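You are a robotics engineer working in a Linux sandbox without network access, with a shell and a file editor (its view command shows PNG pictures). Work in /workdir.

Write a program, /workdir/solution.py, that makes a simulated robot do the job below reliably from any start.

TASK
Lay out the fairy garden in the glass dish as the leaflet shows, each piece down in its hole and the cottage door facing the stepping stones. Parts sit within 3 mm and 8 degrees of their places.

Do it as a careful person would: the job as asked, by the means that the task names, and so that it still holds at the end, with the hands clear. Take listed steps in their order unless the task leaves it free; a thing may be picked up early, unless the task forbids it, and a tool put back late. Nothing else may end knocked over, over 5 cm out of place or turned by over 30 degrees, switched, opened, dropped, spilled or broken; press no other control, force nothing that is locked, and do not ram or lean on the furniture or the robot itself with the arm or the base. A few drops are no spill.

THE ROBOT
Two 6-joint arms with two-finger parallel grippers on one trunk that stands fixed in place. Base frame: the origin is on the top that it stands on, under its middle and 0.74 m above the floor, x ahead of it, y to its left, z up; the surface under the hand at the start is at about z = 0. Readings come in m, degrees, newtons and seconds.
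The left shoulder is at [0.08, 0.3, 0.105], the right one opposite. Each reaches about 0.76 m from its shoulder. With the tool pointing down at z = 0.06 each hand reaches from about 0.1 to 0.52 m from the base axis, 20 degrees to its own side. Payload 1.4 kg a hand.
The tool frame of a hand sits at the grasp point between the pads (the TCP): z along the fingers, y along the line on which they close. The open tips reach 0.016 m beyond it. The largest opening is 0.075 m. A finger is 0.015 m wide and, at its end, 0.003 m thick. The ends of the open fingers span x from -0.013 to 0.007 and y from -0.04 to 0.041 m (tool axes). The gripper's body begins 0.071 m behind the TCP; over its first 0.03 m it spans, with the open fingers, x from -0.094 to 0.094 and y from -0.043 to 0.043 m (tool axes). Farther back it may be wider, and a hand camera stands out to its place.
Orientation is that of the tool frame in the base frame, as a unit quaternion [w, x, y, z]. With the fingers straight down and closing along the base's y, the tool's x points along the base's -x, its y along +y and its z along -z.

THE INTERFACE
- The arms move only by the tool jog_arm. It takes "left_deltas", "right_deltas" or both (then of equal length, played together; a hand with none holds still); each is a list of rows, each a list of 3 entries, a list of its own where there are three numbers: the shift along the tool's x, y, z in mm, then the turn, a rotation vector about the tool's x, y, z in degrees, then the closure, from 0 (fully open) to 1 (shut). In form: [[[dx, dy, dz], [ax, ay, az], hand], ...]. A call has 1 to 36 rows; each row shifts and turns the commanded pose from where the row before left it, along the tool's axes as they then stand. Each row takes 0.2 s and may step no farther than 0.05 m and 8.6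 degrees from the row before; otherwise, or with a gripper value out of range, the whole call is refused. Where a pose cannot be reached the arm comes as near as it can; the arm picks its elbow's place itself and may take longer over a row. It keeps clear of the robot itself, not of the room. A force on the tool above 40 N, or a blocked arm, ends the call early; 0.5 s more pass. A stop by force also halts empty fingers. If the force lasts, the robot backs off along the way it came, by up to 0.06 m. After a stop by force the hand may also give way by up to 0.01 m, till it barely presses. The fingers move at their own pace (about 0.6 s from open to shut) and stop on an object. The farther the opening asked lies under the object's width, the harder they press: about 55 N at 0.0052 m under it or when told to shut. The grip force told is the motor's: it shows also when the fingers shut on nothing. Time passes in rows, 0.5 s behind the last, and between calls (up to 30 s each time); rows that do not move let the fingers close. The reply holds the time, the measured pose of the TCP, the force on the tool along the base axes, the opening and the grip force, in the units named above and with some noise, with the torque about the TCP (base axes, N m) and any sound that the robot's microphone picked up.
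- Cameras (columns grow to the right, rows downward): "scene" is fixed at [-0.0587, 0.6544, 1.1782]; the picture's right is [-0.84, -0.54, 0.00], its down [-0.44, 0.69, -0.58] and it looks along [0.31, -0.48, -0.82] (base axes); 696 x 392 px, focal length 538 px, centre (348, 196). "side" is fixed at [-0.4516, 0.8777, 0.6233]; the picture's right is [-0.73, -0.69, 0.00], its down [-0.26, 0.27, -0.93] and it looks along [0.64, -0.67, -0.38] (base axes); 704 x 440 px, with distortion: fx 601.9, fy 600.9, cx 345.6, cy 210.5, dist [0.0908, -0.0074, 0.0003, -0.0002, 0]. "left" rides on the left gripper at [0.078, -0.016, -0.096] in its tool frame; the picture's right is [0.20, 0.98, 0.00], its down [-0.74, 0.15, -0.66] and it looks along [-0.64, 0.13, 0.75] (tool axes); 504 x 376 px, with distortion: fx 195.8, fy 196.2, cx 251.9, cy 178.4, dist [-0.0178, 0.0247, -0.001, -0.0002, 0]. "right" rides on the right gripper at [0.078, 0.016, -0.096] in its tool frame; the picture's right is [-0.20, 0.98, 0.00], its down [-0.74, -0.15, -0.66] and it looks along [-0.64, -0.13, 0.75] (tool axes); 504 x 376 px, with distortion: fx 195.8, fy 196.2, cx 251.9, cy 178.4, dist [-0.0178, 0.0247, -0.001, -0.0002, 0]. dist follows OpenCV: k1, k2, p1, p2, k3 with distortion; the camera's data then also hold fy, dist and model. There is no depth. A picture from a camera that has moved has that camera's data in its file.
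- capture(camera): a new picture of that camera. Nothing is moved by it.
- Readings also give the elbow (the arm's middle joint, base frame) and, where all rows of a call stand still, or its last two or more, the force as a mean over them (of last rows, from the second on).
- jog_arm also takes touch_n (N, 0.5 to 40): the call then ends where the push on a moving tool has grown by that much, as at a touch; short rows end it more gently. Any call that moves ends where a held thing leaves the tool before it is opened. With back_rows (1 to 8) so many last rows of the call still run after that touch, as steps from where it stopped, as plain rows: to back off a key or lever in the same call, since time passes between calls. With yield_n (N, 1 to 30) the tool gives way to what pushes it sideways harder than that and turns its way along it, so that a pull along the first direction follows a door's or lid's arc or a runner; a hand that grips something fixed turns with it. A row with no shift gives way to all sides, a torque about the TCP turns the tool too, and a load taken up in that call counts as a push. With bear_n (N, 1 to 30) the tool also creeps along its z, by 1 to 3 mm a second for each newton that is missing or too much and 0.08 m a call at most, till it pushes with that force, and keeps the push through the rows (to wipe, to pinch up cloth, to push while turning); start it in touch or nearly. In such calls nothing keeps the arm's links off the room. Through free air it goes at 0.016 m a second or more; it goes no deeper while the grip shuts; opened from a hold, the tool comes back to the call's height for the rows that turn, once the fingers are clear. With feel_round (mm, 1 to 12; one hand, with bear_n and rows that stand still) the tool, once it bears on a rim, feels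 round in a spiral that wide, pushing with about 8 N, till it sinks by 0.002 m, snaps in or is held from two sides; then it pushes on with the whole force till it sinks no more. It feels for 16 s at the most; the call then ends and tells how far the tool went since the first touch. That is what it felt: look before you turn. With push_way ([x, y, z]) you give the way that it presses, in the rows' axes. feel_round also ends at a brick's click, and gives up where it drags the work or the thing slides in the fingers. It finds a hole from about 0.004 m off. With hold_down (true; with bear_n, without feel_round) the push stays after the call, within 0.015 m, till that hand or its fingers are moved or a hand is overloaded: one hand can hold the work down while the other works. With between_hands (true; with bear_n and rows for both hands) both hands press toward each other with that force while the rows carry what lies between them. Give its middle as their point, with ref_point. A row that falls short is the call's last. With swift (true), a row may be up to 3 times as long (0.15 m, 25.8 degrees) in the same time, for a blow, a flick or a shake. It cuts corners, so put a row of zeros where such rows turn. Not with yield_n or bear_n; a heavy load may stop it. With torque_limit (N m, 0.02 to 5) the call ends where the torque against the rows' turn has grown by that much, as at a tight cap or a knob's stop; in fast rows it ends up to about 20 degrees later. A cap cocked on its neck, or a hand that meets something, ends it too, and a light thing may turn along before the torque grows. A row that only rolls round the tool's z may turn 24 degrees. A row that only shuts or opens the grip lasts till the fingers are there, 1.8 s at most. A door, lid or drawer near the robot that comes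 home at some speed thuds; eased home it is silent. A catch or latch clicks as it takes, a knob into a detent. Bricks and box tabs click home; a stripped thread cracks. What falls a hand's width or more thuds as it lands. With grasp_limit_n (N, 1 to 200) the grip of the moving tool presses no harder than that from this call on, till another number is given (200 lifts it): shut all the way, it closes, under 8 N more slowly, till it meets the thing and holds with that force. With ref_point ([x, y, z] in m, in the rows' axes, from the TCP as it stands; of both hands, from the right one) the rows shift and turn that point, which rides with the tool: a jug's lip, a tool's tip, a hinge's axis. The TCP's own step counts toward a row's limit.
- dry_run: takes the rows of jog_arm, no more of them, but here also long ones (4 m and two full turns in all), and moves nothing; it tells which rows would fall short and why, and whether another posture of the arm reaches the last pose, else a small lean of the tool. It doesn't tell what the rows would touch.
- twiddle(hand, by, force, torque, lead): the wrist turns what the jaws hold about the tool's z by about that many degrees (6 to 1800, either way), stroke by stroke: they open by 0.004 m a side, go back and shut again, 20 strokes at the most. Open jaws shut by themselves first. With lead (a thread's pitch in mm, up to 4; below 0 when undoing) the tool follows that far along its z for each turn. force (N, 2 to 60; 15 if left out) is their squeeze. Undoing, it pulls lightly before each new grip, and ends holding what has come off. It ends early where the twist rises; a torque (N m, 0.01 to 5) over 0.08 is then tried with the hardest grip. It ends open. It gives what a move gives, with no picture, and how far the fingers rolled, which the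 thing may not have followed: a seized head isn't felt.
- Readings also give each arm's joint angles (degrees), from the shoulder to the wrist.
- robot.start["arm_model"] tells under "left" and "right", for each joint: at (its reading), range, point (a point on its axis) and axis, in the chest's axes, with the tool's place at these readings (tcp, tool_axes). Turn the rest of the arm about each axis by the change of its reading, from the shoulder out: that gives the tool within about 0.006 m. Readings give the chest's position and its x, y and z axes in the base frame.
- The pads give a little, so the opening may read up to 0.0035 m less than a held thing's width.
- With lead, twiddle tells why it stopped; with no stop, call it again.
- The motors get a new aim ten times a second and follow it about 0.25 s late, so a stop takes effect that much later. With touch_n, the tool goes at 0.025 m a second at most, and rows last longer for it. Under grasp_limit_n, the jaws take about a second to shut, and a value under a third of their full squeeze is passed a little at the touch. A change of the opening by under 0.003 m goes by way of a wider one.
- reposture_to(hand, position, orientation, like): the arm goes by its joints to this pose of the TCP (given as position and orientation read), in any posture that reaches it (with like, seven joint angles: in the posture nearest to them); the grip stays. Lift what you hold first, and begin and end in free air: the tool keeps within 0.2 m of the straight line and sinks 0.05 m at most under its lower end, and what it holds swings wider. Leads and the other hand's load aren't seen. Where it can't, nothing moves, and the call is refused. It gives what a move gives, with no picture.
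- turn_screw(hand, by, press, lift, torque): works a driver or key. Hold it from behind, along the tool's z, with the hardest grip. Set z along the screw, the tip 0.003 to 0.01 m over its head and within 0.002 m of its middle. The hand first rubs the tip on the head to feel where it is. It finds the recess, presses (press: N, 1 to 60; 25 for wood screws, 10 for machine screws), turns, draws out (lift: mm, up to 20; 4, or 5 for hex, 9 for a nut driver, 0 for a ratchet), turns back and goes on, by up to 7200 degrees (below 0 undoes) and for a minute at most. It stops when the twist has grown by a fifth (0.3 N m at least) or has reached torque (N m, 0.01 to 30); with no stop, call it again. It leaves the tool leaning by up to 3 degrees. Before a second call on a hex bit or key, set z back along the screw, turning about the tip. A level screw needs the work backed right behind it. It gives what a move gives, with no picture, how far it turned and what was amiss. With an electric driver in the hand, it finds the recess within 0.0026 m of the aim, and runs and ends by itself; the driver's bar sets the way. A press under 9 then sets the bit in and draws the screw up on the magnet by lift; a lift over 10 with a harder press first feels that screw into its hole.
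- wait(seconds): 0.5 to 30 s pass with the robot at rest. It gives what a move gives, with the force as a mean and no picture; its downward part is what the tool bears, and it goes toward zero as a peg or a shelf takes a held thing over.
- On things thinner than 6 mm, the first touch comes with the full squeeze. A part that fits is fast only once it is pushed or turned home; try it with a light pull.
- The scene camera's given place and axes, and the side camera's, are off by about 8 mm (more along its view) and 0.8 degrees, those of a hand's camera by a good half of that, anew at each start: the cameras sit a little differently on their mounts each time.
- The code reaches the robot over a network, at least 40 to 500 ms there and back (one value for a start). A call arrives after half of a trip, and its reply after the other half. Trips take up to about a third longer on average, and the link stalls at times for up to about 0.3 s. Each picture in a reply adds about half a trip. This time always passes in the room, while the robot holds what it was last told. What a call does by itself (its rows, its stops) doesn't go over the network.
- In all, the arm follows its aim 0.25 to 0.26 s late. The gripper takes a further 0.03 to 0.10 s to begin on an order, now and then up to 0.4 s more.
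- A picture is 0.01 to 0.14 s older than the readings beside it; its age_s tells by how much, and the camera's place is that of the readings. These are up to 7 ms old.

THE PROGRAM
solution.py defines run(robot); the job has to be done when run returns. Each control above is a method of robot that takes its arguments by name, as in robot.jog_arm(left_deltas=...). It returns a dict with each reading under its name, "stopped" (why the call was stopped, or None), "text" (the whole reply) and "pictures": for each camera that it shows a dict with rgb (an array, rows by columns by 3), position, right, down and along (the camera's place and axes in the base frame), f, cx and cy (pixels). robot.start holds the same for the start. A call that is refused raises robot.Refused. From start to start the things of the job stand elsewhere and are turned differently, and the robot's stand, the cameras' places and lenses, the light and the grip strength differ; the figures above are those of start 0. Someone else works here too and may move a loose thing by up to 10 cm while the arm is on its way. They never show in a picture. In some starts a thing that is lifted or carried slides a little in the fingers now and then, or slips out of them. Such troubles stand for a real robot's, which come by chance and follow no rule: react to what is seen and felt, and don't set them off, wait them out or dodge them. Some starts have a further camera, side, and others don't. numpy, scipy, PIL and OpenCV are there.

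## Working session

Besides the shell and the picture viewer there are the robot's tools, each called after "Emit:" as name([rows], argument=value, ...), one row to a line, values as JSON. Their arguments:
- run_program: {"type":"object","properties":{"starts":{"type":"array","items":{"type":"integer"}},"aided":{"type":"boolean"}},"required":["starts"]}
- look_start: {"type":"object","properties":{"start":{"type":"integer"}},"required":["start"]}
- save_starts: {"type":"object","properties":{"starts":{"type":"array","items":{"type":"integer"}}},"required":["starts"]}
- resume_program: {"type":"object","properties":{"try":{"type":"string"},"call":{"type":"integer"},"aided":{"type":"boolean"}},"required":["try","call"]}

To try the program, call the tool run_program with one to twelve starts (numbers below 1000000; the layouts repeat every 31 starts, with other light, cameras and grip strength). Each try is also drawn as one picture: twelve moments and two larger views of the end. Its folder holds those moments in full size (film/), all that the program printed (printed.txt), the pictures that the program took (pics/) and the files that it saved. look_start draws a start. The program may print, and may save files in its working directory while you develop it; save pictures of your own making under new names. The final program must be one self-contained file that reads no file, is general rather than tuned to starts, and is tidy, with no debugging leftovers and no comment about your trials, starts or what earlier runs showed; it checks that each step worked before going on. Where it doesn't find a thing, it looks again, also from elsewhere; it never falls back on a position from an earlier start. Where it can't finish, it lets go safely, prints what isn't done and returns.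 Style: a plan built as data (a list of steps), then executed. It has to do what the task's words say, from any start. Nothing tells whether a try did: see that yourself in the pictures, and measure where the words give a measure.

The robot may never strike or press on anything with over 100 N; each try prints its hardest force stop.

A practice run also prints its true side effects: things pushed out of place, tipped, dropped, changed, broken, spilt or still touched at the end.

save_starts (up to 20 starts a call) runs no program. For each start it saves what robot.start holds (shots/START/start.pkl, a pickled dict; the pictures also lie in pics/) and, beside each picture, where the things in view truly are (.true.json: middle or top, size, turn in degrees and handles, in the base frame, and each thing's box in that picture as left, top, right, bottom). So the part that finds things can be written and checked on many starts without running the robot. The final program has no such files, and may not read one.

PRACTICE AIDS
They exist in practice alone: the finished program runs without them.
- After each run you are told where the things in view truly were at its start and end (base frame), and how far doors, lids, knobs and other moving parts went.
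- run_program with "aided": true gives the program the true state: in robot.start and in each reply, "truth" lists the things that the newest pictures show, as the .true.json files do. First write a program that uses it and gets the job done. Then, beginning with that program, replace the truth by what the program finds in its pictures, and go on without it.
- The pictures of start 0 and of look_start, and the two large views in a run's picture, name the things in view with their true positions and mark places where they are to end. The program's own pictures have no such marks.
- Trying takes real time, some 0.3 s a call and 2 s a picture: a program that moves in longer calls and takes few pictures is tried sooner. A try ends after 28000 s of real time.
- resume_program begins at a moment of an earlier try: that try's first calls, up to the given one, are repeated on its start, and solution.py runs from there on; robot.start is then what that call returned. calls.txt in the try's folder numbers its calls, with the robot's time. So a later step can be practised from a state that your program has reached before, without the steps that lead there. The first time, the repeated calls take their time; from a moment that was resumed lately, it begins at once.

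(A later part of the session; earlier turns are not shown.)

```bash
cd /workdir; cat src/p1_geometry.py src/p2_shapes.py src/p2b_kit.py
```

```text
"""Lay out the fairy garden in the glass dish, step by step as the leaflet shows.

The hand cameras find every thing by matching a solid model of it. One Kalman filter holds
the places of the things together with the errors of the arms and cameras, so each picture
also calibrates the robot. PLAN, at the end of the file, lists the steps.
"""
import itertools
from collections import namedtuple
from functools import cached_property, lru_cache

import cv2
import numpy as np
from scipy.linalg import block_diag
from scipy.spatial import ConvexHull
from scipy.spatial.transform import Rotation

MM = 0.001
DEG = np.pi / 180
X, Y, Z = range(3)
UP = np.array([0.0, 0.0, 1.0])


# ----------------------------------------------------------------------------- geometry
# Poses are 4x4 matrices; most helpers also take stacks of them. A small change of a pose
# is six numbers: a turn about its own origin, then a shift, both in its parent's axes.

def shift(offset):
    offset = np.asarray(offset, float)
    pose = np.zeros(offset.shape[:-1] + (4, 4)) + np.eye(4)
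    pose[..., :3, 3] = offset
    return pose


def turn(axis, angle):
    angle = np.asarray(angle, float)
    i, j = (axis + 1) % 3, (axis + 2) % 3
    pose = np.zeros(angle.shape + (4, 4)) + np.eye(4)
    pose[..., i, i] = pose[..., j, j] = np.cos(angle)
    pose[..., j, i] = np.sin(angle)
    pose[..., i, j] = -pose[..., j, i]
    return pose


def origin(pose):
    return pose[..., :3, 3]


def raised(pose, height):
    return shift(np.multiply.outer(height, UP)) @ pose


def inverse(pose):
    result = np.zeros_like(pose)
    result[..., :3, :3] = np.swapaxes(pose[..., :3, :3], -1, -2)
    result[..., :3, 3] = -np.einsum("...ji,...j->...i", pose[..., :3, :3], origin(pose))
    result[..., 3, 3] = 1
    return result


def apply(pose, points):
    """Points (n x 3) of a pose's frame, in its parent's frame."""
    return points @ np.swapaxes(pose[..., :3, :3], -1, -2) + origin(pose)[..., None, :]


def nudged(pose, step):
    step = np.asarray(step, float)
    result = shift(origin(pose) + step[..., 3:])
    result[..., :3, :3] = Rotation.from_rotvec(step[..., :3]).as_matrix() @ pose[..., :3, :3]
    return result


def change(start, end):
    """The step that nudges one pose into another."""
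    rotation = Rotation.from_matrix(end[..., :3, :3] @ np.swapaxes(start[..., :3, :3], -1, -2))
    return np.concatenate([rotation.as_rotvec(), origin(end) - origin(start)], -1)


def adjoint(pose):
    rotation = pose[:3, :3]
    x, y, z = origin(pose)
    result = np.zeros((6, 6))
    result[:3, :3] = result[3:, 3:] = rotation
    result[3:, :3] = np.array([[0, -z, y], [z, 0, -x], [-y, x, 0]]) @ rotation
    return result


def length(vector):
    return np.sqrt(np.square(vector).sum(-1))


def unit(vector):
    return vector / np.maximum(length(vector), 1e-12)[..., None]


def spread(tilt, yaw, across, height):
    """Standard deviations of a pose, from degrees and millimetres."""
    return np.array([tilt * DEG, tilt * DEG, yaw * DEG, across * MM, across * MM, height * MM])


def grid(*axes):
    """Every combination of the given values, one to a row."""
    return np.stack(np.meshgrid(*axes, indexing="ij"), -1).reshape(-1, len(axes)).astype(float)


# --------------------------------------------------------------------------- kinematics

SHOULDER = {"left": np.array([0.06, 0.3, 0.105]), "right": np.array([0.06, -0.3, 0.105])}
JOINT_AXES = (Z, Y, Y, Y, X, Z)
JOINT_STEPS = shift([(0, 0, 0), (0.02, 0, 0), (0, 0, 0.264), (-0.06, 0, 0.245), (0, 0, 0.074), (0, 0, 0)])
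WRIST_TO_TOOL = np.array([0.044, 0, 0.1663])
JOINT_LOW = np.array([-148, -88, 2, -88, -88, -118]) * DEG
JOINT_HIGH = np.array([148, 118, 175, 88, 88, 118]) * DEG
LINK_MASSES = np.array([0, 1.3, 1.0, 0.45, 0.4, 0.7])
LINK_CENTRES = shift([(0, 0, 0), (0, 0, 0.13), (-0.05, 0, 0.12), (-0.04, 0, 0.06), (0, 0, 0.01), (0.015, 0, 0.08)])


def link_poses(joints):
    """Poses of the six links and of the tool, from the shoulder."""
    poses, pose = [], np.eye(4)
    for k, axis in enumerate(JOINT_AXES):
        pose = pose @ JOINT_STEPS[k] @ turn(axis, joints[..., k])
        poses.append(pose)
    return poses + [pose @ shift(WRIST_TO_TOOL)]


def joint_angles(tool):
    """Joint angles for a tool pose given from the shoulder; NaN where it is too far."""
    wrist = origin(tool) - tool[..., :3, :3] @ WRIST_TO_TOOL
    swing = np.arctan2(wrist[..., Y], wrist[..., X])
    local = turn(Z, -swing) @ tool
    lean = -np.arcsin(np.clip(local[..., Y, Z], -1, 1))
    pitch = np.arctan2(local[..., X, Z], local[..., Z, Z]) % (2 * np.pi)
    rest = turn(X, -lean) @ turn(Y, -pitch) @ local
    roll = np.arctan2(rest[..., Y, X], rest[..., X, X])
    out = length(wrist[..., :2]) - 0.02 - 0.074 * np.sin(pitch)
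    up = wrist[..., Z] - 0.074 * np.cos(pitch)
    upper, fore = 0.264, np.hypot(0.245, 0.06)
    cosine = (out ** 2 + up ** 2 - upper ** 2 - fore ** 2) / (2 * upper * fore)
    bend = np.arccos(np.where(abs(cosine) <= 1, cosine, np.nan))
    lift = np.arctan2(out, up) - np.arctan2(fore * np.sin(bend), upper + fore * np.cos(bend))
    elbow = bend + np.arctan2(0.06, 0.245)
    return np.stack([swing, lift, elbow, pitch - lift - elbow, lean, roll], -1)


def gravity_torques(joints):
    links = link_poses(joints)
    torques, mass, moment = [], 0.0, 0.0
    for k in reversed(range(6)):
        mass += LINK_MASSES[k]
        moment = moment + LINK_MASSES[k] * origin(links[k] @ LINK_CENTRES[k])
        lever, axis = moment - mass * origin(links[k]), links[k][..., :3, JOINT_AXES[k]]
        torques.append(9.8 * (lever[..., X] * axis[..., Y] - lever[..., Y] * axis[..., X]))
    return np.stack(torques[::-1], -1)


def joint_room(joints):
    """How far the tightest joint is from its limit; negative where out of reach."""
    return np.nan_to_num(np.minimum(joints - JOINT_LOW, JOINT_HIGH - joints).min(-1), nan=-1.0)
# ------------------------------------------------------------------------------- shapes
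# Sizes are in millimetres. A model's origin is the middle of its foot.

# Paint: trapezoids of hue (degrees), saturation, brightness (the table's is 1) and, where
# given, brightness against the surroundings.
ANY = (-999, -998, 998, 999)
PAINTS = {
    "red": ((-18, -8, 11, 14.5), (0.25, 0.42, 2, 3), (0.1, 0.2, 8, 9)),
    "terracotta": ((10, 14, 22, 26), (0.28, 0.42, 2, 3), (0.2, 0.35, 8, 9)),
    "yellow": ((35, 39.5, 58, 66), (0.33, 0.48, 2, 3), (0.45, 0.65, 8, 9)),
    "green": ((54, 64, 125, 145), (0.15, 0.3, 2, 3), (0.04, 0.1, 8, 9)),
    "blue": ((180, 192, 235, 250), (0.12, 0.28, 2, 3), (0.12, 0.22, 8, 9)),
    "wood": ((24, 29, 39, 48), (0.24, 0.33, 0.6, 0.72), (0.45, 0.7, 8, 9)),
    "soil": ((12, 20, 33, 40), (0.13, 0.21, 0.42, 0.52), (0.2, 0.32, 0.98, 1.2)),
    "cream": ((28, 35, 62, 75), (0.06, 0.13, 0.33, 0.42), (0.35, 0.55, 8, 9)),
    "dark": (ANY, (-2, -1, 0.45, 0.6), (-2, -1, 0.45, 0.62)),
    "pale": (ANY, (-2, -1, 0.28, 0.42), (0.3, 0.5, 8, 9)),
    "light": (ANY, (-2, -1, 0.2, 0.3), (0.6, 0.8, 8, 9), (1.02, 1.14, 8, 9)),
    "paper": (ANY, (-2, -1, 0.18, 0.26), (1.1, 1.25, 8, 9)),
}
PAINT_INDEX = {name: k for k, name in enumerate(PAINTS)}

# Samples along edges and over faces. An edge with a `side` of 1 is dark on its left.
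Edges = namedtuple("Edges", "point along face other_face sharp side trust")
Spots = namedtuple("Spots", "point face area paint")


def ring(radius, z, x=0.0, y=0.0, count=32):
    angle = np.arange(count) * 2 * np.pi / count
    return np.c_[x + radius * np.cos(angle), y + radius * np.sin(angle), np.full(count, z)]


def rectangle(half_x, half_y, z, x=0.0, y=0.0):
    return np.array([(x + i * half_x, y + j * half_y, z) for i, j in ((1, 1), (-1, 1), (-1, -1), (1, -1))])


def turned(*profile):
    """A body of revolution through (radius, height) pairs."""
    return np.vstack([ring(radius, z, count=32 if len(profile) < 4 else 20) for radius, z in profile])


def box(half_x, half_y, bottom, top, x=0.0, y=0.0):
    return np.vstack([rectangle(half_x, half_y, z, x, y) for z in (bottom, top)])


def joined(parts):
    return type(parts[0])(*map(np.concatenate, zip(*parts)))


def subset(samples, keep):
    return type(samples)(*(field[keep] for field in samples))


def sample_edge(start, end, face, other_face, step, side, trust):
    count = int(np.ceil(length(end - start) / step))
    points = start + np.outer((np.arange(count) + 0.5) / count, end - start)
    sharp = face is other_face or face @ other_face < 0.8
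    fields = ((end - start) / count, face, other_face, sharp, side, trust)
    return Edges(points, *(np.repeat([field], count, 0) for field in fields))


def sample_faces(triangles, faces, step, paint):
    areas = length(np.cross(triangles[:, 1] - triangles[:, 0], triangles[:, 2] - triangles[:, 0])) / 2
    count = int(np.clip(areas.sum() / (2 * step) ** 2, 8, 120))
    random = np.random.default_rng(0)
    which = np.searchsorted(np.cumsum(areas), (np.arange(count) + 0.5) / count * areas.sum())
    points = np.einsum("nk,nkd->nd", random.dirichlet((2, 2, 2), count), triangles[which])
    return Spots(points, faces[which], np.full(count, areas.sum() / count), np.full(count, PAINT_INDEX[paint]))


class Solid:
    """A convex body. `trust` says how well its edges show in pictures."""

    def __init__(self, points, paint=None, trust=1.0):
        self.hull = ConvexHull(np.asarray(points, float) * MM)
        self.corners = self.hull.points[self.hull.vertices]
        self.planes = np.unique(self.hull.equations.round(7), axis=0)
        self.centre = (self.corners.min(0) + self.corners.max(0)) / 2
        self.radius = length(self.corners - self.centre).max()
        self.paint, self.trust = paint, trust

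    def edges(self, step):
        faces = self.hull.equations[:, :3]
        for i, (corners, neighbours) in enumerate(zip(self.hull.simplices, self.hull.neighbors)):
            for k, j in enumerate(neighbours):
                if j > i and faces[i] @ faces[j] < 0.9999:
                    start, end = self.hull.points[np.delete(corners, k)]
                    yield sample_edge(start, end, faces[i], faces[j], step, 0, self.trust)

    def spots(self, step):
        return sample_faces(self.hull.points[self.hull.simplices], self.hull.equations[:, :3], step, self.paint)

    def hides(self, eye, points):
        """Which of the points lie behind or inside the body, as seen from the eye."""
        normals, offsets = self.planes[:, :3], self.planes[:, 3] + 0.15 * MM
        at_eye = normals @ eye + offsets
        rate = (points - eye) @ normals.T
        crossing = -at_eye / np.where(abs(rate) < 1e-12, 1e-12, rate)
        enters = np.where(rate < 0, crossing, 0).max(1)
        leaves = np.where(rate >= 0, crossing, 1).min(1)
        return enters < np.minimum(leaves, 1)


class Patch:
    """A flat mark or a hole's mouth; its corners run anticlockwise as seen from outside."""

    def __init__(self, points, paint=None, trust=1.0, darker=True):
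        self.corners = np.asarray(points, float) * MM
        self.face = unit(np.cross(self.corners[1] - self.corners[0], self.corners[2] - self.corners[1]))
        self.paint, self.trust, self.darker = paint, trust, darker

    def edges(self, step):
        for start, end in zip(self.corners, np.roll(self.corners, -1, 0)):
            yield sample_edge(start, end, self.face, self.face, step, int(self.darker), self.trust)

    def spots(self, step):
        fan = np.stack([self.corners, np.roll(self.corners, -1, 0), 0 * self.corners + self.corners.mean(0)], 1)
        return sample_faces(fan, np.tile(self.face, (len(fan), 1)), step, self.paint)


class Stroke:
    """An open line that shows from one side."""

    paint, trust = None, 1.0

    def __init__(self, points, face):
        self.corners, self.face = np.asarray(points, float) * MM, np.asarray(face, float)

    def edges(self, step):
        for start, end in itertools.pairwise(self.corners):
            yield sample_edge(start, end, self.face, self.face, step, 0, self.trust)


class Shape:
    """What a thing looks like and what room it takes."""

    def __init__(self, *parts, step=2.5):
        self.solids = [part for part in parts if isinstance(part, Solid)]
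        self.edges = joined([edge for part in parts if part.trust for edge in part.edges(step * MM)])
        self.spots = joined([part.spots(step * MM) for part in parts if part.paint])
        corners = np.vstack([solid.corners for solid in self.solids])
        self.corners = corners[ConvexHull(corners).vertices]
        self.centre = (corners.min(0) + corners.max(0)) / 2
        self.radius = length(corners - self.centre).max()


# Cross sections of a finger: z, front x, back x, and inner and outer y from the pad.
FINGER = np.array([(16, 5.5, -7.5, -0.2, 2.7), (-10.5, 5.4, -31.1, 1.2, 7.5),
                   (-42, 5.5, -59.1, 2.8, 20.5), (-66, 5.5, -80, 4, 25)])


@lru_cache
def fingers_shape(opening):
    """The gripper as its own camera sees it."""
    parts = [Solid(box(45, 50, -120, -64, x=-40), trust=0)]
    for side in (1, -1):
        cuts = np.array([[(x, side * (y + opening / 2), z) for x in (front, back) for y in (inner, outer)]
                         for z, front, back, inner, outer in FINGER])
        parts += [Solid(np.vstack(pair), "dark", trust=0) for pair in itertools.pairwise(cuts)]
        parts.append(Stroke([cuts[2, 2], cuts[0, 2], cuts[0, 0], *cuts[:3, 1]], (1, 0, 0)))
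    return Shape(*parts)
# ------------------------------------------------------------------------------ the kit

SOIL = 52
# The dish's holes: x, y, depth, and the radius or the two half sides. The cottage is at +y.
HOLES = {
    "pond": (78, -25, 8, 23.35),
    "door stone": (4, 0, 7, 13.35),
    "gate stone": (-3, -40, 7, 13.35),
    "cottage": (0, 50, 9, 23.1, 19.1),
    "right toadstool": (48, 18, 16, 6.1),
    "left toadstool": (-48, 14, 16, 6.1),
    "front toadstool": (-46, -36, 16, 6.1),
    "left fern": (-95, 52, 18, 18.3),
    "right fern": (95, 52, 18, 18.3),
    "moss": (-96, -26, 14, 19.35),
    "left fence": (-62, -75, 10, 27, 3.05),
    "right fence": (58, -75, 10, 27, 3.05),
}
# Seats on other pieces: that piece, the height of the seat on it, and its depth.
MOUNTS = {"cottage top": ("cottage", 33.1, 9), "roof peg": ("roof", 30, 11)}
HOLDER_SLOTS = shift([(50 * MM, 0, 11 * MM), (85 * MM, 0, 11 * MM)]) @ turn(Z, 90 * DEG)


@lru_cache
def dish_shape(filled=frozenset()):
    mouths = [ring(*size, SOIL, x, y, 24) if len(size) == 1 else rectangle(*size, SOIL, x, y)
              for name, (x, y, _, *size) in HOLES.items() if name not in filled]
    return Shape(Solid(box(135, 92, 0, SOIL), trust=0), Patch(rectangle(131, 88, SOIL), "soil", 0.05, darker=False),
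                 *(Patch(mouth, "dark") for mouth in mouths), step=5)


def cottage_shape():
    def on_front(outline, paint):
        return Patch([(x, -18.2, z) for x, z in outline], paint, trust=0.5)
    door = on_front([(-5.6, 8), (5.6, 8), (5.6, 26), (2.5, 30), (-2.5, 30), (-5.6, 26)], "blue")
    windows = [on_front(rectangle(4.2, 5.2, 0, x, 25.3)[:, :2], "dark") for x in (-14.3, 14.3)]
    return Shape(Solid(box(22.1, 18.05, 0, 42.1), "cream"), Patch(rectangle(12.85, 8.8, 42.1)), door, *windows)


def roof_shape():
    tiles = Solid(np.vstack([rectangle(26.2, 22.5, 9), rectangle(26.1, 7.2, 30)]), "red")
    return Shape(tiles, Solid(box(12, 8, 0, 9), trust=0), Solid(turned((2.85, 30), (2.85, 41))))


def toadstool_shape(paint):
    cap = turned((5, 27), (9, 28.5), (11, 30.5), (12.2, 33), (12, 36), (11, 39), (8.6, 42), (4, 44.5))
    return Shape(Solid(cap, paint), Solid(turned((4.9, 0), (4.9, 28)), "pale"))


def fence_shape():
    pickets = [np.vstack([box(3.5, 2, 11, 32.7, x), [(x, 2, 37.2), (x, -2, 37.2)]]) for x in np.arange(-2, 3) * 11.25]
    return Shape(Solid(box(26, 2, 0, 11), trust=0.7), *(Solid(picket, "pale") for picket in pickets))


def plant_shape(radius, height, *leaves):
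    return Shape(Solid(turned((radius, 0), (radius + 0.2, height)), "dark"), Solid(turned(*leaves), "green", trust=0))


def leaflet_shape():
    sheet = [(0, 210, 0), (0, -210, 0), (134, -210, 264), (134, 210, 264)]
    stand = Solid(sheet + [(193, 210, 0), (193, -210, 0)], trust=0)
    return Shape(stand, Patch(sheet, "paper", darker=False), step=12)


# mark: the paint that gives a thing away, and the height and radius of that patch of paint.
# yaws: the turns about its upright that leave it the same; none for a round thing.
# tips: the ways it can have fallen over, as turns about x and y.
# grips: the ways to pinch it, each the height, the turn of the jaws' line from y, and the width.
Kind = namedtuple("Kind", "shape mark yaws tips grips", defaults=((), ()))
SIDES = ((90, 0), (-90, 0), (0, 90), (0, -90))
KINDS = {
    "dish": Kind(dish_shape(), ("soil", SOIL, (131, 88)), (0,)),
    "holder": Kind(Shape(Solid(box(100, 37.5, 0, 20), "wood", trust=0.4),
                         *(Patch(ring(7, 20, x, count=16), trust=2) for x in (-75, -30, 15)), step=5),
                   ("wood", 18, (100, 38)), (0,)),
    "leaflet": Kind(leaflet_shape(), ("paper", 0, (210,)), (0,)),
    "pond": Kind(Shape(Solid(turned((21.9, 0), (22, 16.1))), Patch(ring(17.8, 16.1), "blue", darker=False)),
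                 ("blue", 16, 18), (), ((0, 90),), ((11.5, 0, 44),)),
    "roof": Kind(roof_shape(), ("red", 20, 24), (0, 180), ((32, 0), (126, 0), (0, 90)), ((17, 90, 52),)),
    "fern": Kind(plant_shape(17, 30, (5, 30), (17, 58), (14, 80)), ("green", 52, 17), (), ((0, 90),), ((24, 0, 34),)),
    "moss": Kind(plant_shape(18.1, 22, (18.2, 22), (14, 31), (5, 36)), ("green", 28, 18), (), ((0, 90),), ((17, 0, 36),)),
    "red toadstool": Kind(toadstool_shape("red"), ("red", 37, 12), (), ((0, 30), (0, 55), (0, 77)), ((33, 0, 24),)),
    "yellow toadstool": Kind(toadstool_shape("yellow"), ("yellow", 37, 12), (), ((0, 30), (0, 55), (0, 77)), ((33, 0, 24),)),
    "cottage": Kind(cottage_shape(), ("cream", 38, 22), (0,), SIDES, ((30, 0, 36), (30, 90, 44))),
    "chimney": Kind(Shape(Solid(turned((7.1, 0), (7.1, 19.7)), "terracotta"), Patch(ring(3.4, 19.7, count=16))),
                    ("terracotta", 13, 8), (), ((0, 90),), ((14, 0, 14),)),
    "stone": Kind(Shape(Solid(turned((11.9, 0), (11.95, 15)), "pale")), ("light", 15, 12), (), ((0, 90),), ((11, 0, 24),)),
    "fence": Kind(fence_shape(), ("light", 24, 20), (0, 180), ((90, 0),), ((28, 0, 4), (26, 90, 52))),
}
```

```bash
cd /workdir; cat src/p3_vision.py src/p4_belief.py
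```

```text
# ----------------------------------------------------------------------------- pictures

DIRECTIONS = 8
Outline = namedtuple("Outline", "point pixel normal weight side")
Patches = namedtuple("Patches", "point weight paint")
Fit = namedtuple("Fit", "score evidence pose information pull shown")


class Picture:
    """One picture, with the means to compare a posed shape with it."""

    def __init__(self, data, camera, joints=None, fingers=None):
        self.rgb = np.ascontiguousarray(data["rgb"], np.uint8)
        self.size = np.array(self.rgb.shape[1::-1])
        self.focal = np.array([data["f"], data.get("fy", data["f"])])
        self.middle = np.array([data["cx"], data["cy"]])
        self.distortion = np.array(data.get("dist", np.zeros(5)), float)
        self.camera, self.joints, self.fingers = camera, joints, fingers
        self.refresh()

    def refresh(self):
        """Take the camera's pose from the newest calibration."""
        self.blockers = []
        if self.joints is not None:
            self.camera.parent.assume(self.joints)
            self.blockers = [(self.fingers, self.camera.parent.pose)]
        self.pose = self.camera.pose
        self.eye = origin(self.pose)

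    def project(self, points):
        local = (points - self.eye) @ self.pose[:3, :3]
        depth = np.maximum(local[..., Z], 1e-4)
        x, y = np.clip(local[..., X] / depth, -2, 2), np.clip(local[..., Y] / depth, -2, 2)
        k1, k2, p1, p2, k3 = self.distortion
        r = x * x + y * y
        gain = 1 + r * (k1 + r * (k2 + r * k3))
        bent = [x * gain + 2 * p1 * x * y + p2 * (r + 2 * x * x), y * gain + p1 * (r + 2 * y * y) + 2 * p2 * x * y]
        return self.middle + self.focal * np.stack(bent, -1)

    def point_at(self, pixel, height):
        """Where a pixel's ray comes down to that height, or None."""
        matrix = np.array([[self.focal[0], 0, self.middle[0]], [0, self.focal[1], self.middle[1]], [0, 0, 1]])
        flat = cv2.undistortPoints(np.array([[pixel]], float), matrix, self.distortion).ravel()
        ray = self.pose[:3, :3] @ np.r_[flat, 1]
        return self.eye + ray * (height - self.eye[Z]) / ray[Z] if ray[Z] < -0.05 else None

    def scale(self, point):
        """Pixels to a metre at a point."""
        return self.focal[0] / length(point - self.eye)

    def sees(self, points, blockers=()):
        pixels = self.project(points)
        seen = ((pixels > 3) & (pixels < self.size - 4)).all(-1)
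        for shape, pose in [*self.blockers, *blockers]:
            if not seen.any():
                break
            local = apply(inverse(pose), np.vstack([self.eye, points]))
            eye, local = local[0], local[1:]
            rays = unit(local - eye)
            for solid in shape.solids:
                towards = solid.centre - eye
                near = seen & (towards @ towards - (rays @ towards) ** 2 < solid.radius ** 2)
                if near.any():
                    seen[near] = ~solid.hides(eye, local[near])
        return seen

    @staticmethod
    def sample(image, pixels):
        pixels = pixels.astype(np.float32)
        if pixels.ndim == 2:
            return cv2.remap(image, pixels[None], None, cv2.INTER_LINEAR)[0]
        return cv2.remap(image, pixels, None, cv2.INTER_LINEAR)

    @cached_property
    def clear(self):
        """1 where the gripper is not in the way."""
        mask = np.ones(self.rgb.shape[:2], np.float32)
        for shape, pose in self.blockers:
            for solid in shape.solids:
                cv2.fillConvexPoly(mask, cv2.convexHull(self.project(solid.corners).astype(np.int32)), 0)
        return cv2.erode(mask, np.ones((5, 5)))

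    @cached_property
    def white(self):
        """The colour of the grey table in this picture."""
        table = grid(np.arange(0, 0.6, 0.01), np.arange(-0.7, 0.8, 0.01), [0])
        table = table[self.sees(table)]
        sources = [self.sample(self.rgb, self.project(table))] if len(table) else []
        for colours in sources + [self.rgb[::4, ::4].reshape(-1, 3)]:
            high, low = colours.max(1).astype(float), colours.min(1)
            grey = colours[(high > 80) & (low > 0.76 * high) & (high < 250)]
            if len(grey) > 150:
                blueness = grey[:, 2] / grey[:, 0]
                return np.median(grey[blueness >= np.median(blueness)], 0).astype(np.float32)
        return np.full(3, 150, np.float32)

    @cached_property
    def paints(self):
        """For each paint, how well each pixel agrees with it (0 to 100)."""
        hue, saturation, value = cv2.split(cv2.cvtColor(self.rgb / self.white, cv2.COLOR_RGB2HSV))
        hue[hue > 300] -= 360
        green = np.ascontiguousarray(self.rgb[..., 1])
        contrast = green / (cv2.medianBlur(green, 61) + np.float32(1))
        maps = []
        for bands in PAINTS.values():
            agreement = np.float32(1)
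            for channel, (a, b, c, d) in zip((hue, saturation, value, contrast), bands):
                agreement = np.minimum(agreement, np.minimum((channel - a) / (b - a), (d - channel) / (d - c)))
            maps.append((100 * np.maximum(agreement, 0)).astype(np.uint8))
        return np.array(maps)

    def paint(self, name):
        return self.paints[PAINT_INDEX[name]]

    @cached_property
    def gradients(self):
        smooth = cv2.GaussianBlur(self.rgb.astype(np.float32), (0, 0), 0.6)
        return [cv2.Scharr(smooth, cv2.CV_32F, *order, scale=1 / 32) for order in ((1, 0), (0, 1))]

    @cached_property
    def responses(self):
        """Maps (-100 to 100) of edges in each direction, followed by those of the paints."""
        gx, gy = (cv2.GaussianBlur(gradient, (0, 0), 0.7) for gradient in self.gradients)
        xx, yy, xy = (np.einsum("ijk,ijk->ij", a, b) for a, b in ((gx, gx), (gy, gy), (gx, gy)))
        gain = 100 / (xx + yy + 30)
        angles = np.arange(DIRECTIONS, dtype=np.float32) * 2 * np.pi / DIRECTIONS
        maps = [((xx - yy) * np.cos(angle) + 2 * xy * np.sin(angle)) * gain for angle in angles]
        maps = np.concatenate([np.array(maps, np.int8), self.paints.astype(np.int8)])
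        maps[:, [0, -1]] = maps[:, :, [0, -1]] = 0
        return maps

    def outline(self, shape, pose, blockers):
        """The edges of a shape that show, and their share of those that face the camera."""
        edges = shape.edges
        view = apply(inverse(pose), self.eye[None]) - edges.point
        first, second = (view * edges.face).sum(1) > 0, (view * edges.other_face).sum(1) > 0
        edges = subset(edges, np.where(edges.sharp, first | second, first ^ second))
        points = apply(pose, edges.point)
        pixels = self.project(points)
        along = (self.project(points + 0.1 * edges.along @ pose[:3, :3].T) - pixels) * 10
        outline = Outline(points, pixels, unit(along[:, ::-1] * (-1, 1)), length(along) * edges.trust, edges.side)
        seen = self.sees(points, [(shape, pose), *blockers])
        return subset(outline, seen), edges.trust[seen].sum() / max(edges.trust.sum(), 1e-9)

    def patches(self, shape, pose, blockers):
        """The painted spots of a shape that show; small marks count for more than their area."""
        spots = shape.spots
        area = spots.area * (unit(apply(inverse(pose), self.eye[None]) - spots.point) * spots.face).sum(1)
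        patches = subset(Patches(apply(pose, spots.point), area, spots.paint), area > 0.2 * spots.area)
        patches = subset(patches, self.sees(patches.point, [(shape, pose), *blockers]))
        weight = patches.weight / np.sqrt(np.bincount(patches.paint, patches.weight)[patches.paint])
        return patches._replace(weight=weight / max(weight.sum(), 1e-9))

    def lookup(self, channels, pixels):
        columns = np.clip(pixels[..., 0], 0, self.size[0] - 1)
        rows = np.clip(pixels[..., 1], 0, self.size[1] - 1)
        return self.responses.ravel().take((channels * self.size[1] + rows) * self.size[0] + columns)

    def nearest_edges(self, outline, reach):
        """How far along each normal the picture's edge lies, and how clear it is (0 to 1)."""
        steps = np.arange(-reach - 0.5, reach + 0.51, 0.5)
        probes = outline.pixel[:, None] + steps[:, None] * outline.normal[:, None]
        gx, gy = (cv2.remap(image, probes.astype(np.float32), None, cv2.INTER_CUBIC) for image in self.gradients)
        across = gx * outline.normal[:, None, :1] + gy * outline.normal[:, None, 1:]
        strength = length(across) * (across.sum(-1) * outline.side[:, None] >= 0)
        clarity = (strength ** 2 / ((gx * gx + gy * gy).sum(-1) + 12)) ** 2
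        before, here, after = strength[:, :-2], strength[:, 1:-1], strength[:, 2:]
        clarity = clarity[:, 1:-1] * ((here >= before) & (here > after))
        best = (clarity * np.sqrt(here) / (1 + 2 * (steps[1:-1] / reach) ** 2)).argmax(1)
        before, here, after, clarity = (v[np.arange(len(best)), best] for v in (before, here, after, clarity))
        between = np.clip(0.25 * (before - after) / np.minimum(before - 2 * here + after, -1e-6), -0.5, 0.5)
        return steps[best + 1] + between, clarity

    def scan(self, shape, pose, doubt, blockers):
        """Coarse search round a pose, as wide as its covariance: (merit, pose) pairs, best first."""
        outline, patches = self.outline(shape, pose, blockers)[0], self.patches(shape, pose, blockers)
        if len(outline.point) < 6 or len(patches.point) < 2:
            return []
        outline = subset(outline, np.searchsorted(np.cumsum(outline.weight), np.arange(0.5, 70) / 70 * outline.weight.sum()))
        patches = subset(patches, np.searchsorted(np.cumsum(patches.weight), np.arange(0.5, 35) / 35))
        direction = np.arctan2(outline.normal[:, 1], outline.normal[:, 0]) * DIRECTIONS / np.pi
        channels = np.r_[direction.round().astype(int) % DIRECTIONS, patches.paint + DIRECTIONS].astype(np.int32)
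        points = apply(inverse(pose), np.vstack([outline.point, patches.point]))
        values, vectors = np.linalg.eigh(doubt)
        root = vectors * np.sqrt(np.maximum(values, 0))

        # Split the doubt into what slides the shape across the picture and what deforms it.
        pixels = self.project(apply(pose, points))
        motion = (self.project(apply(nudged(pose, 0.01 * root.T), points)) - pixels) / 0.01
        slide = motion.mean(1)
        unslide = np.linalg.solve(slide.T @ slide + 0.3 * np.eye(2), slide.T)
        draws = np.random.default_rng(0).normal(size=(60, 6))
        draws -= draws @ slide @ unslide
        deformation = np.sqrt(np.square(np.tensordot(draws, motion, 1)).sum(-1).mean())
        draws = np.vstack([np.zeros(6), draws[:int(8 * deformation ** 2)]])
        reach = np.minimum(3 * length(slide.T) + 1, 70)
        stride = 1 if reach.max() < 7 else 2 if reach.max() < 30 else 3
        slides = grid(*(np.arange(-(r // stride), r // stride + 1) * stride for r in reach)).astype(np.int32)
        cost = np.square(slides @ unslide).sum(1)
        slides, cost = slides[cost < 12], cost[cost < 12]
        found = []
        for draw, pixels in zip(draws, self.project(apply(nudged(pose, draws @ root.T), points))):
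            merit = self.lookup(channels, pixels.round().astype(np.int32) + slides[:, None]).mean(1) / 100 - 0.004 * cost
            best = merit.argmax()
            found.append((merit[best], root @ (draw + slides[best] @ unslide)))
        found.sort(key=lambda pair: -pair[0])
        return [(merit, nudged(pose, step)) for merit, step in found[:3]]

    def refine(self, shape, start, pose, doubt, blockers, reaches=(4, 3, 2, 2, 1.5)):
        """Pull a shape from `start` onto the picture's edges, with (pose, doubt) as the prior."""
        step = change(pose, start)
        for reach in reaches:
            current = nudged(pose, step)
            outline, shown = self.outline(shape, current, blockers)
            if len(outline.point) < 6:
                return None
            offset, clarity = self.nearest_edges(outline, reach)
            moved = self.project(outline.point + 1e-5 * np.eye(3)[:, None]) - outline.pixel
            slope = (moved * outline.normal).sum(-1).T / 1e-5
            jacobian = np.c_[np.cross(outline.point - origin(current), slope), slope]
            target = offset + jacobian @ step
            for _ in range(3):
                weight = 2 * outline.weight * clarity / (1 + (offset / (0.3 * reach)) ** 2) ** 1.5
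                information, pull = (jacobian.T * weight) @ jacobian, (jacobian.T * weight) @ target
                step = doubt @ np.linalg.solve(np.eye(6) + information @ doubt, pull)
                offset = target - jacobian @ step
        current = nudged(pose, step)
        edges = np.average(clarity * np.exp(-0.5 * (offset / 0.7) ** 2), weights=outline.weight + 1e-9)
        score = edges * self.painted(shape, current, blockers)
        extent = (outline.weight / self.scale(outline.point)).sum() / shape.radius
        return Fit(score, score * extent ** 0.75, current, information, pull, shown)

    def painted(self, shape, pose, blockers):
        """How well the picture's colours agree with those of a posed shape (0 to 1)."""
        patches = self.patches(shape, pose, blockers)
        pixels = self.project(patches.point).round().astype(int)
        return self.lookup(patches.paint + DIRECTIONS, pixels) @ patches.weight / 100

    def match(self, shape, pose, doubt, blockers=()):
        """The best fit of a shape near a pose, or None if it is out of sight."""
        fits = [self.refine(shape, start, pose, doubt, blockers) for _, start in self.scan(shape, pose, doubt, blockers)]
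        return max(filter(None, fits), key=lambda fit: fit.evidence, default=None)
# ---------------------------------------------------------------------------- estimation

class Belief:
    """An extended Kalman filter over the errors of all frames."""

    def __init__(self):
        self.frames = []
        self.covariance = np.zeros((0, 0))

    def add(self, frame, deviations):
        self.frames.append(frame)
        self.covariance = block_diag(self.covariance, np.diag(np.square(deviations)))
        return slice(len(self.covariance) - len(deviations), len(self.covariance))

    def relation(self, frame, reference=None, at=None):
        """How a frame's pose, seen from a reference, depends on the errors, and its covariance."""
        jacobian = frame.jacobian() - (reference.jacobian() if reference else 0)
        jacobian = adjoint(shift(-(origin(frame.pose) if at is None else at))) @ jacobian
        return jacobian, jacobian @ self.covariance @ jacobian.T

    def correct(self, jacobian, information, pull):
        """Take in a measurement of jacobian @ errors, given in information form."""
        cross = self.covariance @ jacobian.T
        gain = cross @ np.linalg.inv(np.eye(len(pull)) + information @ jacobian @ cross)
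        self.covariance -= gain @ information @ cross.T
        self.covariance = (self.covariance + self.covariance.T) / 2
        errors = gain @ pull
        for frame in self.frames:
            frame.absorb(errors[frame.slots])


class Frame:
    """An uncertain pose within a parent frame, or on the table if it has none."""

    def __init__(self, belief, parent, local, deviations):
        self.belief, self.parent, self.local = belief, parent, local
        self.prior = deviations
        self.slots = belief.add(self, deviations)

    @property
    def pose(self):
        return self.parent.pose @ self.local if self.parent else self.local

    def absorb(self, step):
        self.local = nudged(self.local, step)

    def twists(self):
        place = shift(origin(self.local))
        return adjoint(self.parent.pose @ place if self.parent else place)

    def jacobian(self):
        jacobian = self.parent.jacobian() if self.parent else np.zeros((6, len(self.belief.covariance)))
        jacobian[:, self.slots] = self.twists()
        return jacobian

    def loosen(self, deviations, keep=1.0):
        """Add doubt; with keep=0, forget all that was known of this frame's errors."""
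        covariance = self.belief.covariance
        covariance[self.slots] *= keep
        covariance[:, self.slots] *= keep
        covariance[self.slots, self.slots] += np.diag(np.square(deviations))

    def attach(self, parent):
        """Let the frame ride on another parent from now on, where it is."""
        pose, jacobian = self.pose, self.jacobian()
        self.parent, self.local = parent, inverse(parent.pose) @ pose if parent else pose
        mapping = np.eye(len(self.belief.covariance))
        mapping[self.slots] = np.linalg.solve(self.twists(), jacobian - (parent.jacobian() if parent else 0))
        self.belief.covariance = mapping @ self.belief.covariance @ mapping.T


class Linkage(Frame):
    """An arm's joints, whose errors are an offset and a sag under weight for each."""

    def __init__(self, belief, base):
        self.errors = np.r_[np.zeros(6), 0, 0.08, 0.12, 0.3, 0.6, 0.15] * DEG
        offsets, sags = (0.7, 0.8, 0.8, 2.5, 2.5, 2.5), (0, 0.05, 0.1, 0.3, 0.3, 0.2)
        super().__init__(belief, base, np.eye(4), np.r_[offsets, sags] * DEG)
        self.assume(np.zeros(6))

    def bias(self, joints):
        return self.errors[:6] + self.errors[6:] * gravity_torques(joints)

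    def assume(self, joints):
        self.joints, self.torques = joints, gravity_torques(joints)
        self.absorb(0)

    def absorb(self, step):
        self.errors += step
        *self.links, self.local = link_poses(self.joints + self.errors[:6] + self.errors[6:] * self.torques)

    def twists(self):
        base = self.parent.pose
        axes = np.array([adjoint(base @ link)[:, axis] for link, axis in zip(self.links, JOINT_AXES)]).T
        return np.c_[axes, axes * self.torques]


class Tool(Frame):
    """Where a hand truly is. Its own error is the play that the arm's model leaves over."""

    PLAY = spread(0.15, 0.17, 0.65, 0.5)

    def __init__(self, belief, side):
        self.base = Frame(belief, None, shift(SHOULDER[side]), spread(0.8, 0.4, 8, 4))
        self.linkage = Linkage(belief, self.base)
        palm = Frame(belief, self.linkage, shift((0.9 * MM, 0, -2.7 * MM)), spread(0.15, 0.15, 0.5, 0.8))
        super().__init__(belief, palm, np.eye(4), self.PLAY)

    def assume(self, joints):
        """Set the joint readings. The farther they moved, the less is known of the play."""
        moved = abs(joints - self.linkage.joints).max()
        if moved > 0:
            keep = 0.8 * np.exp(-moved / (25 * DEG)) if moved > 0.12 * DEG else 1
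            self.local = nudged(np.eye(4), keep * change(np.eye(4), self.local))
            self.loosen(self.PLAY * np.sqrt(1 - keep ** 2), keep)
            self.linkage.assume(joints)

    def pose_at(self, joints):
        return self.base.pose @ link_poses(joints + self.linkage.bias(joints))[-1] @ self.parent.local @ self.local

    def joints_for(self, pose):
        """The joint readings at which the hand truly has this pose."""
        true = joint_angles(inverse(self.base.pose) @ pose @ inverse(self.parent.local @ self.local))
        return true - self.linkage.bias(true - self.linkage.errors[:6])
```

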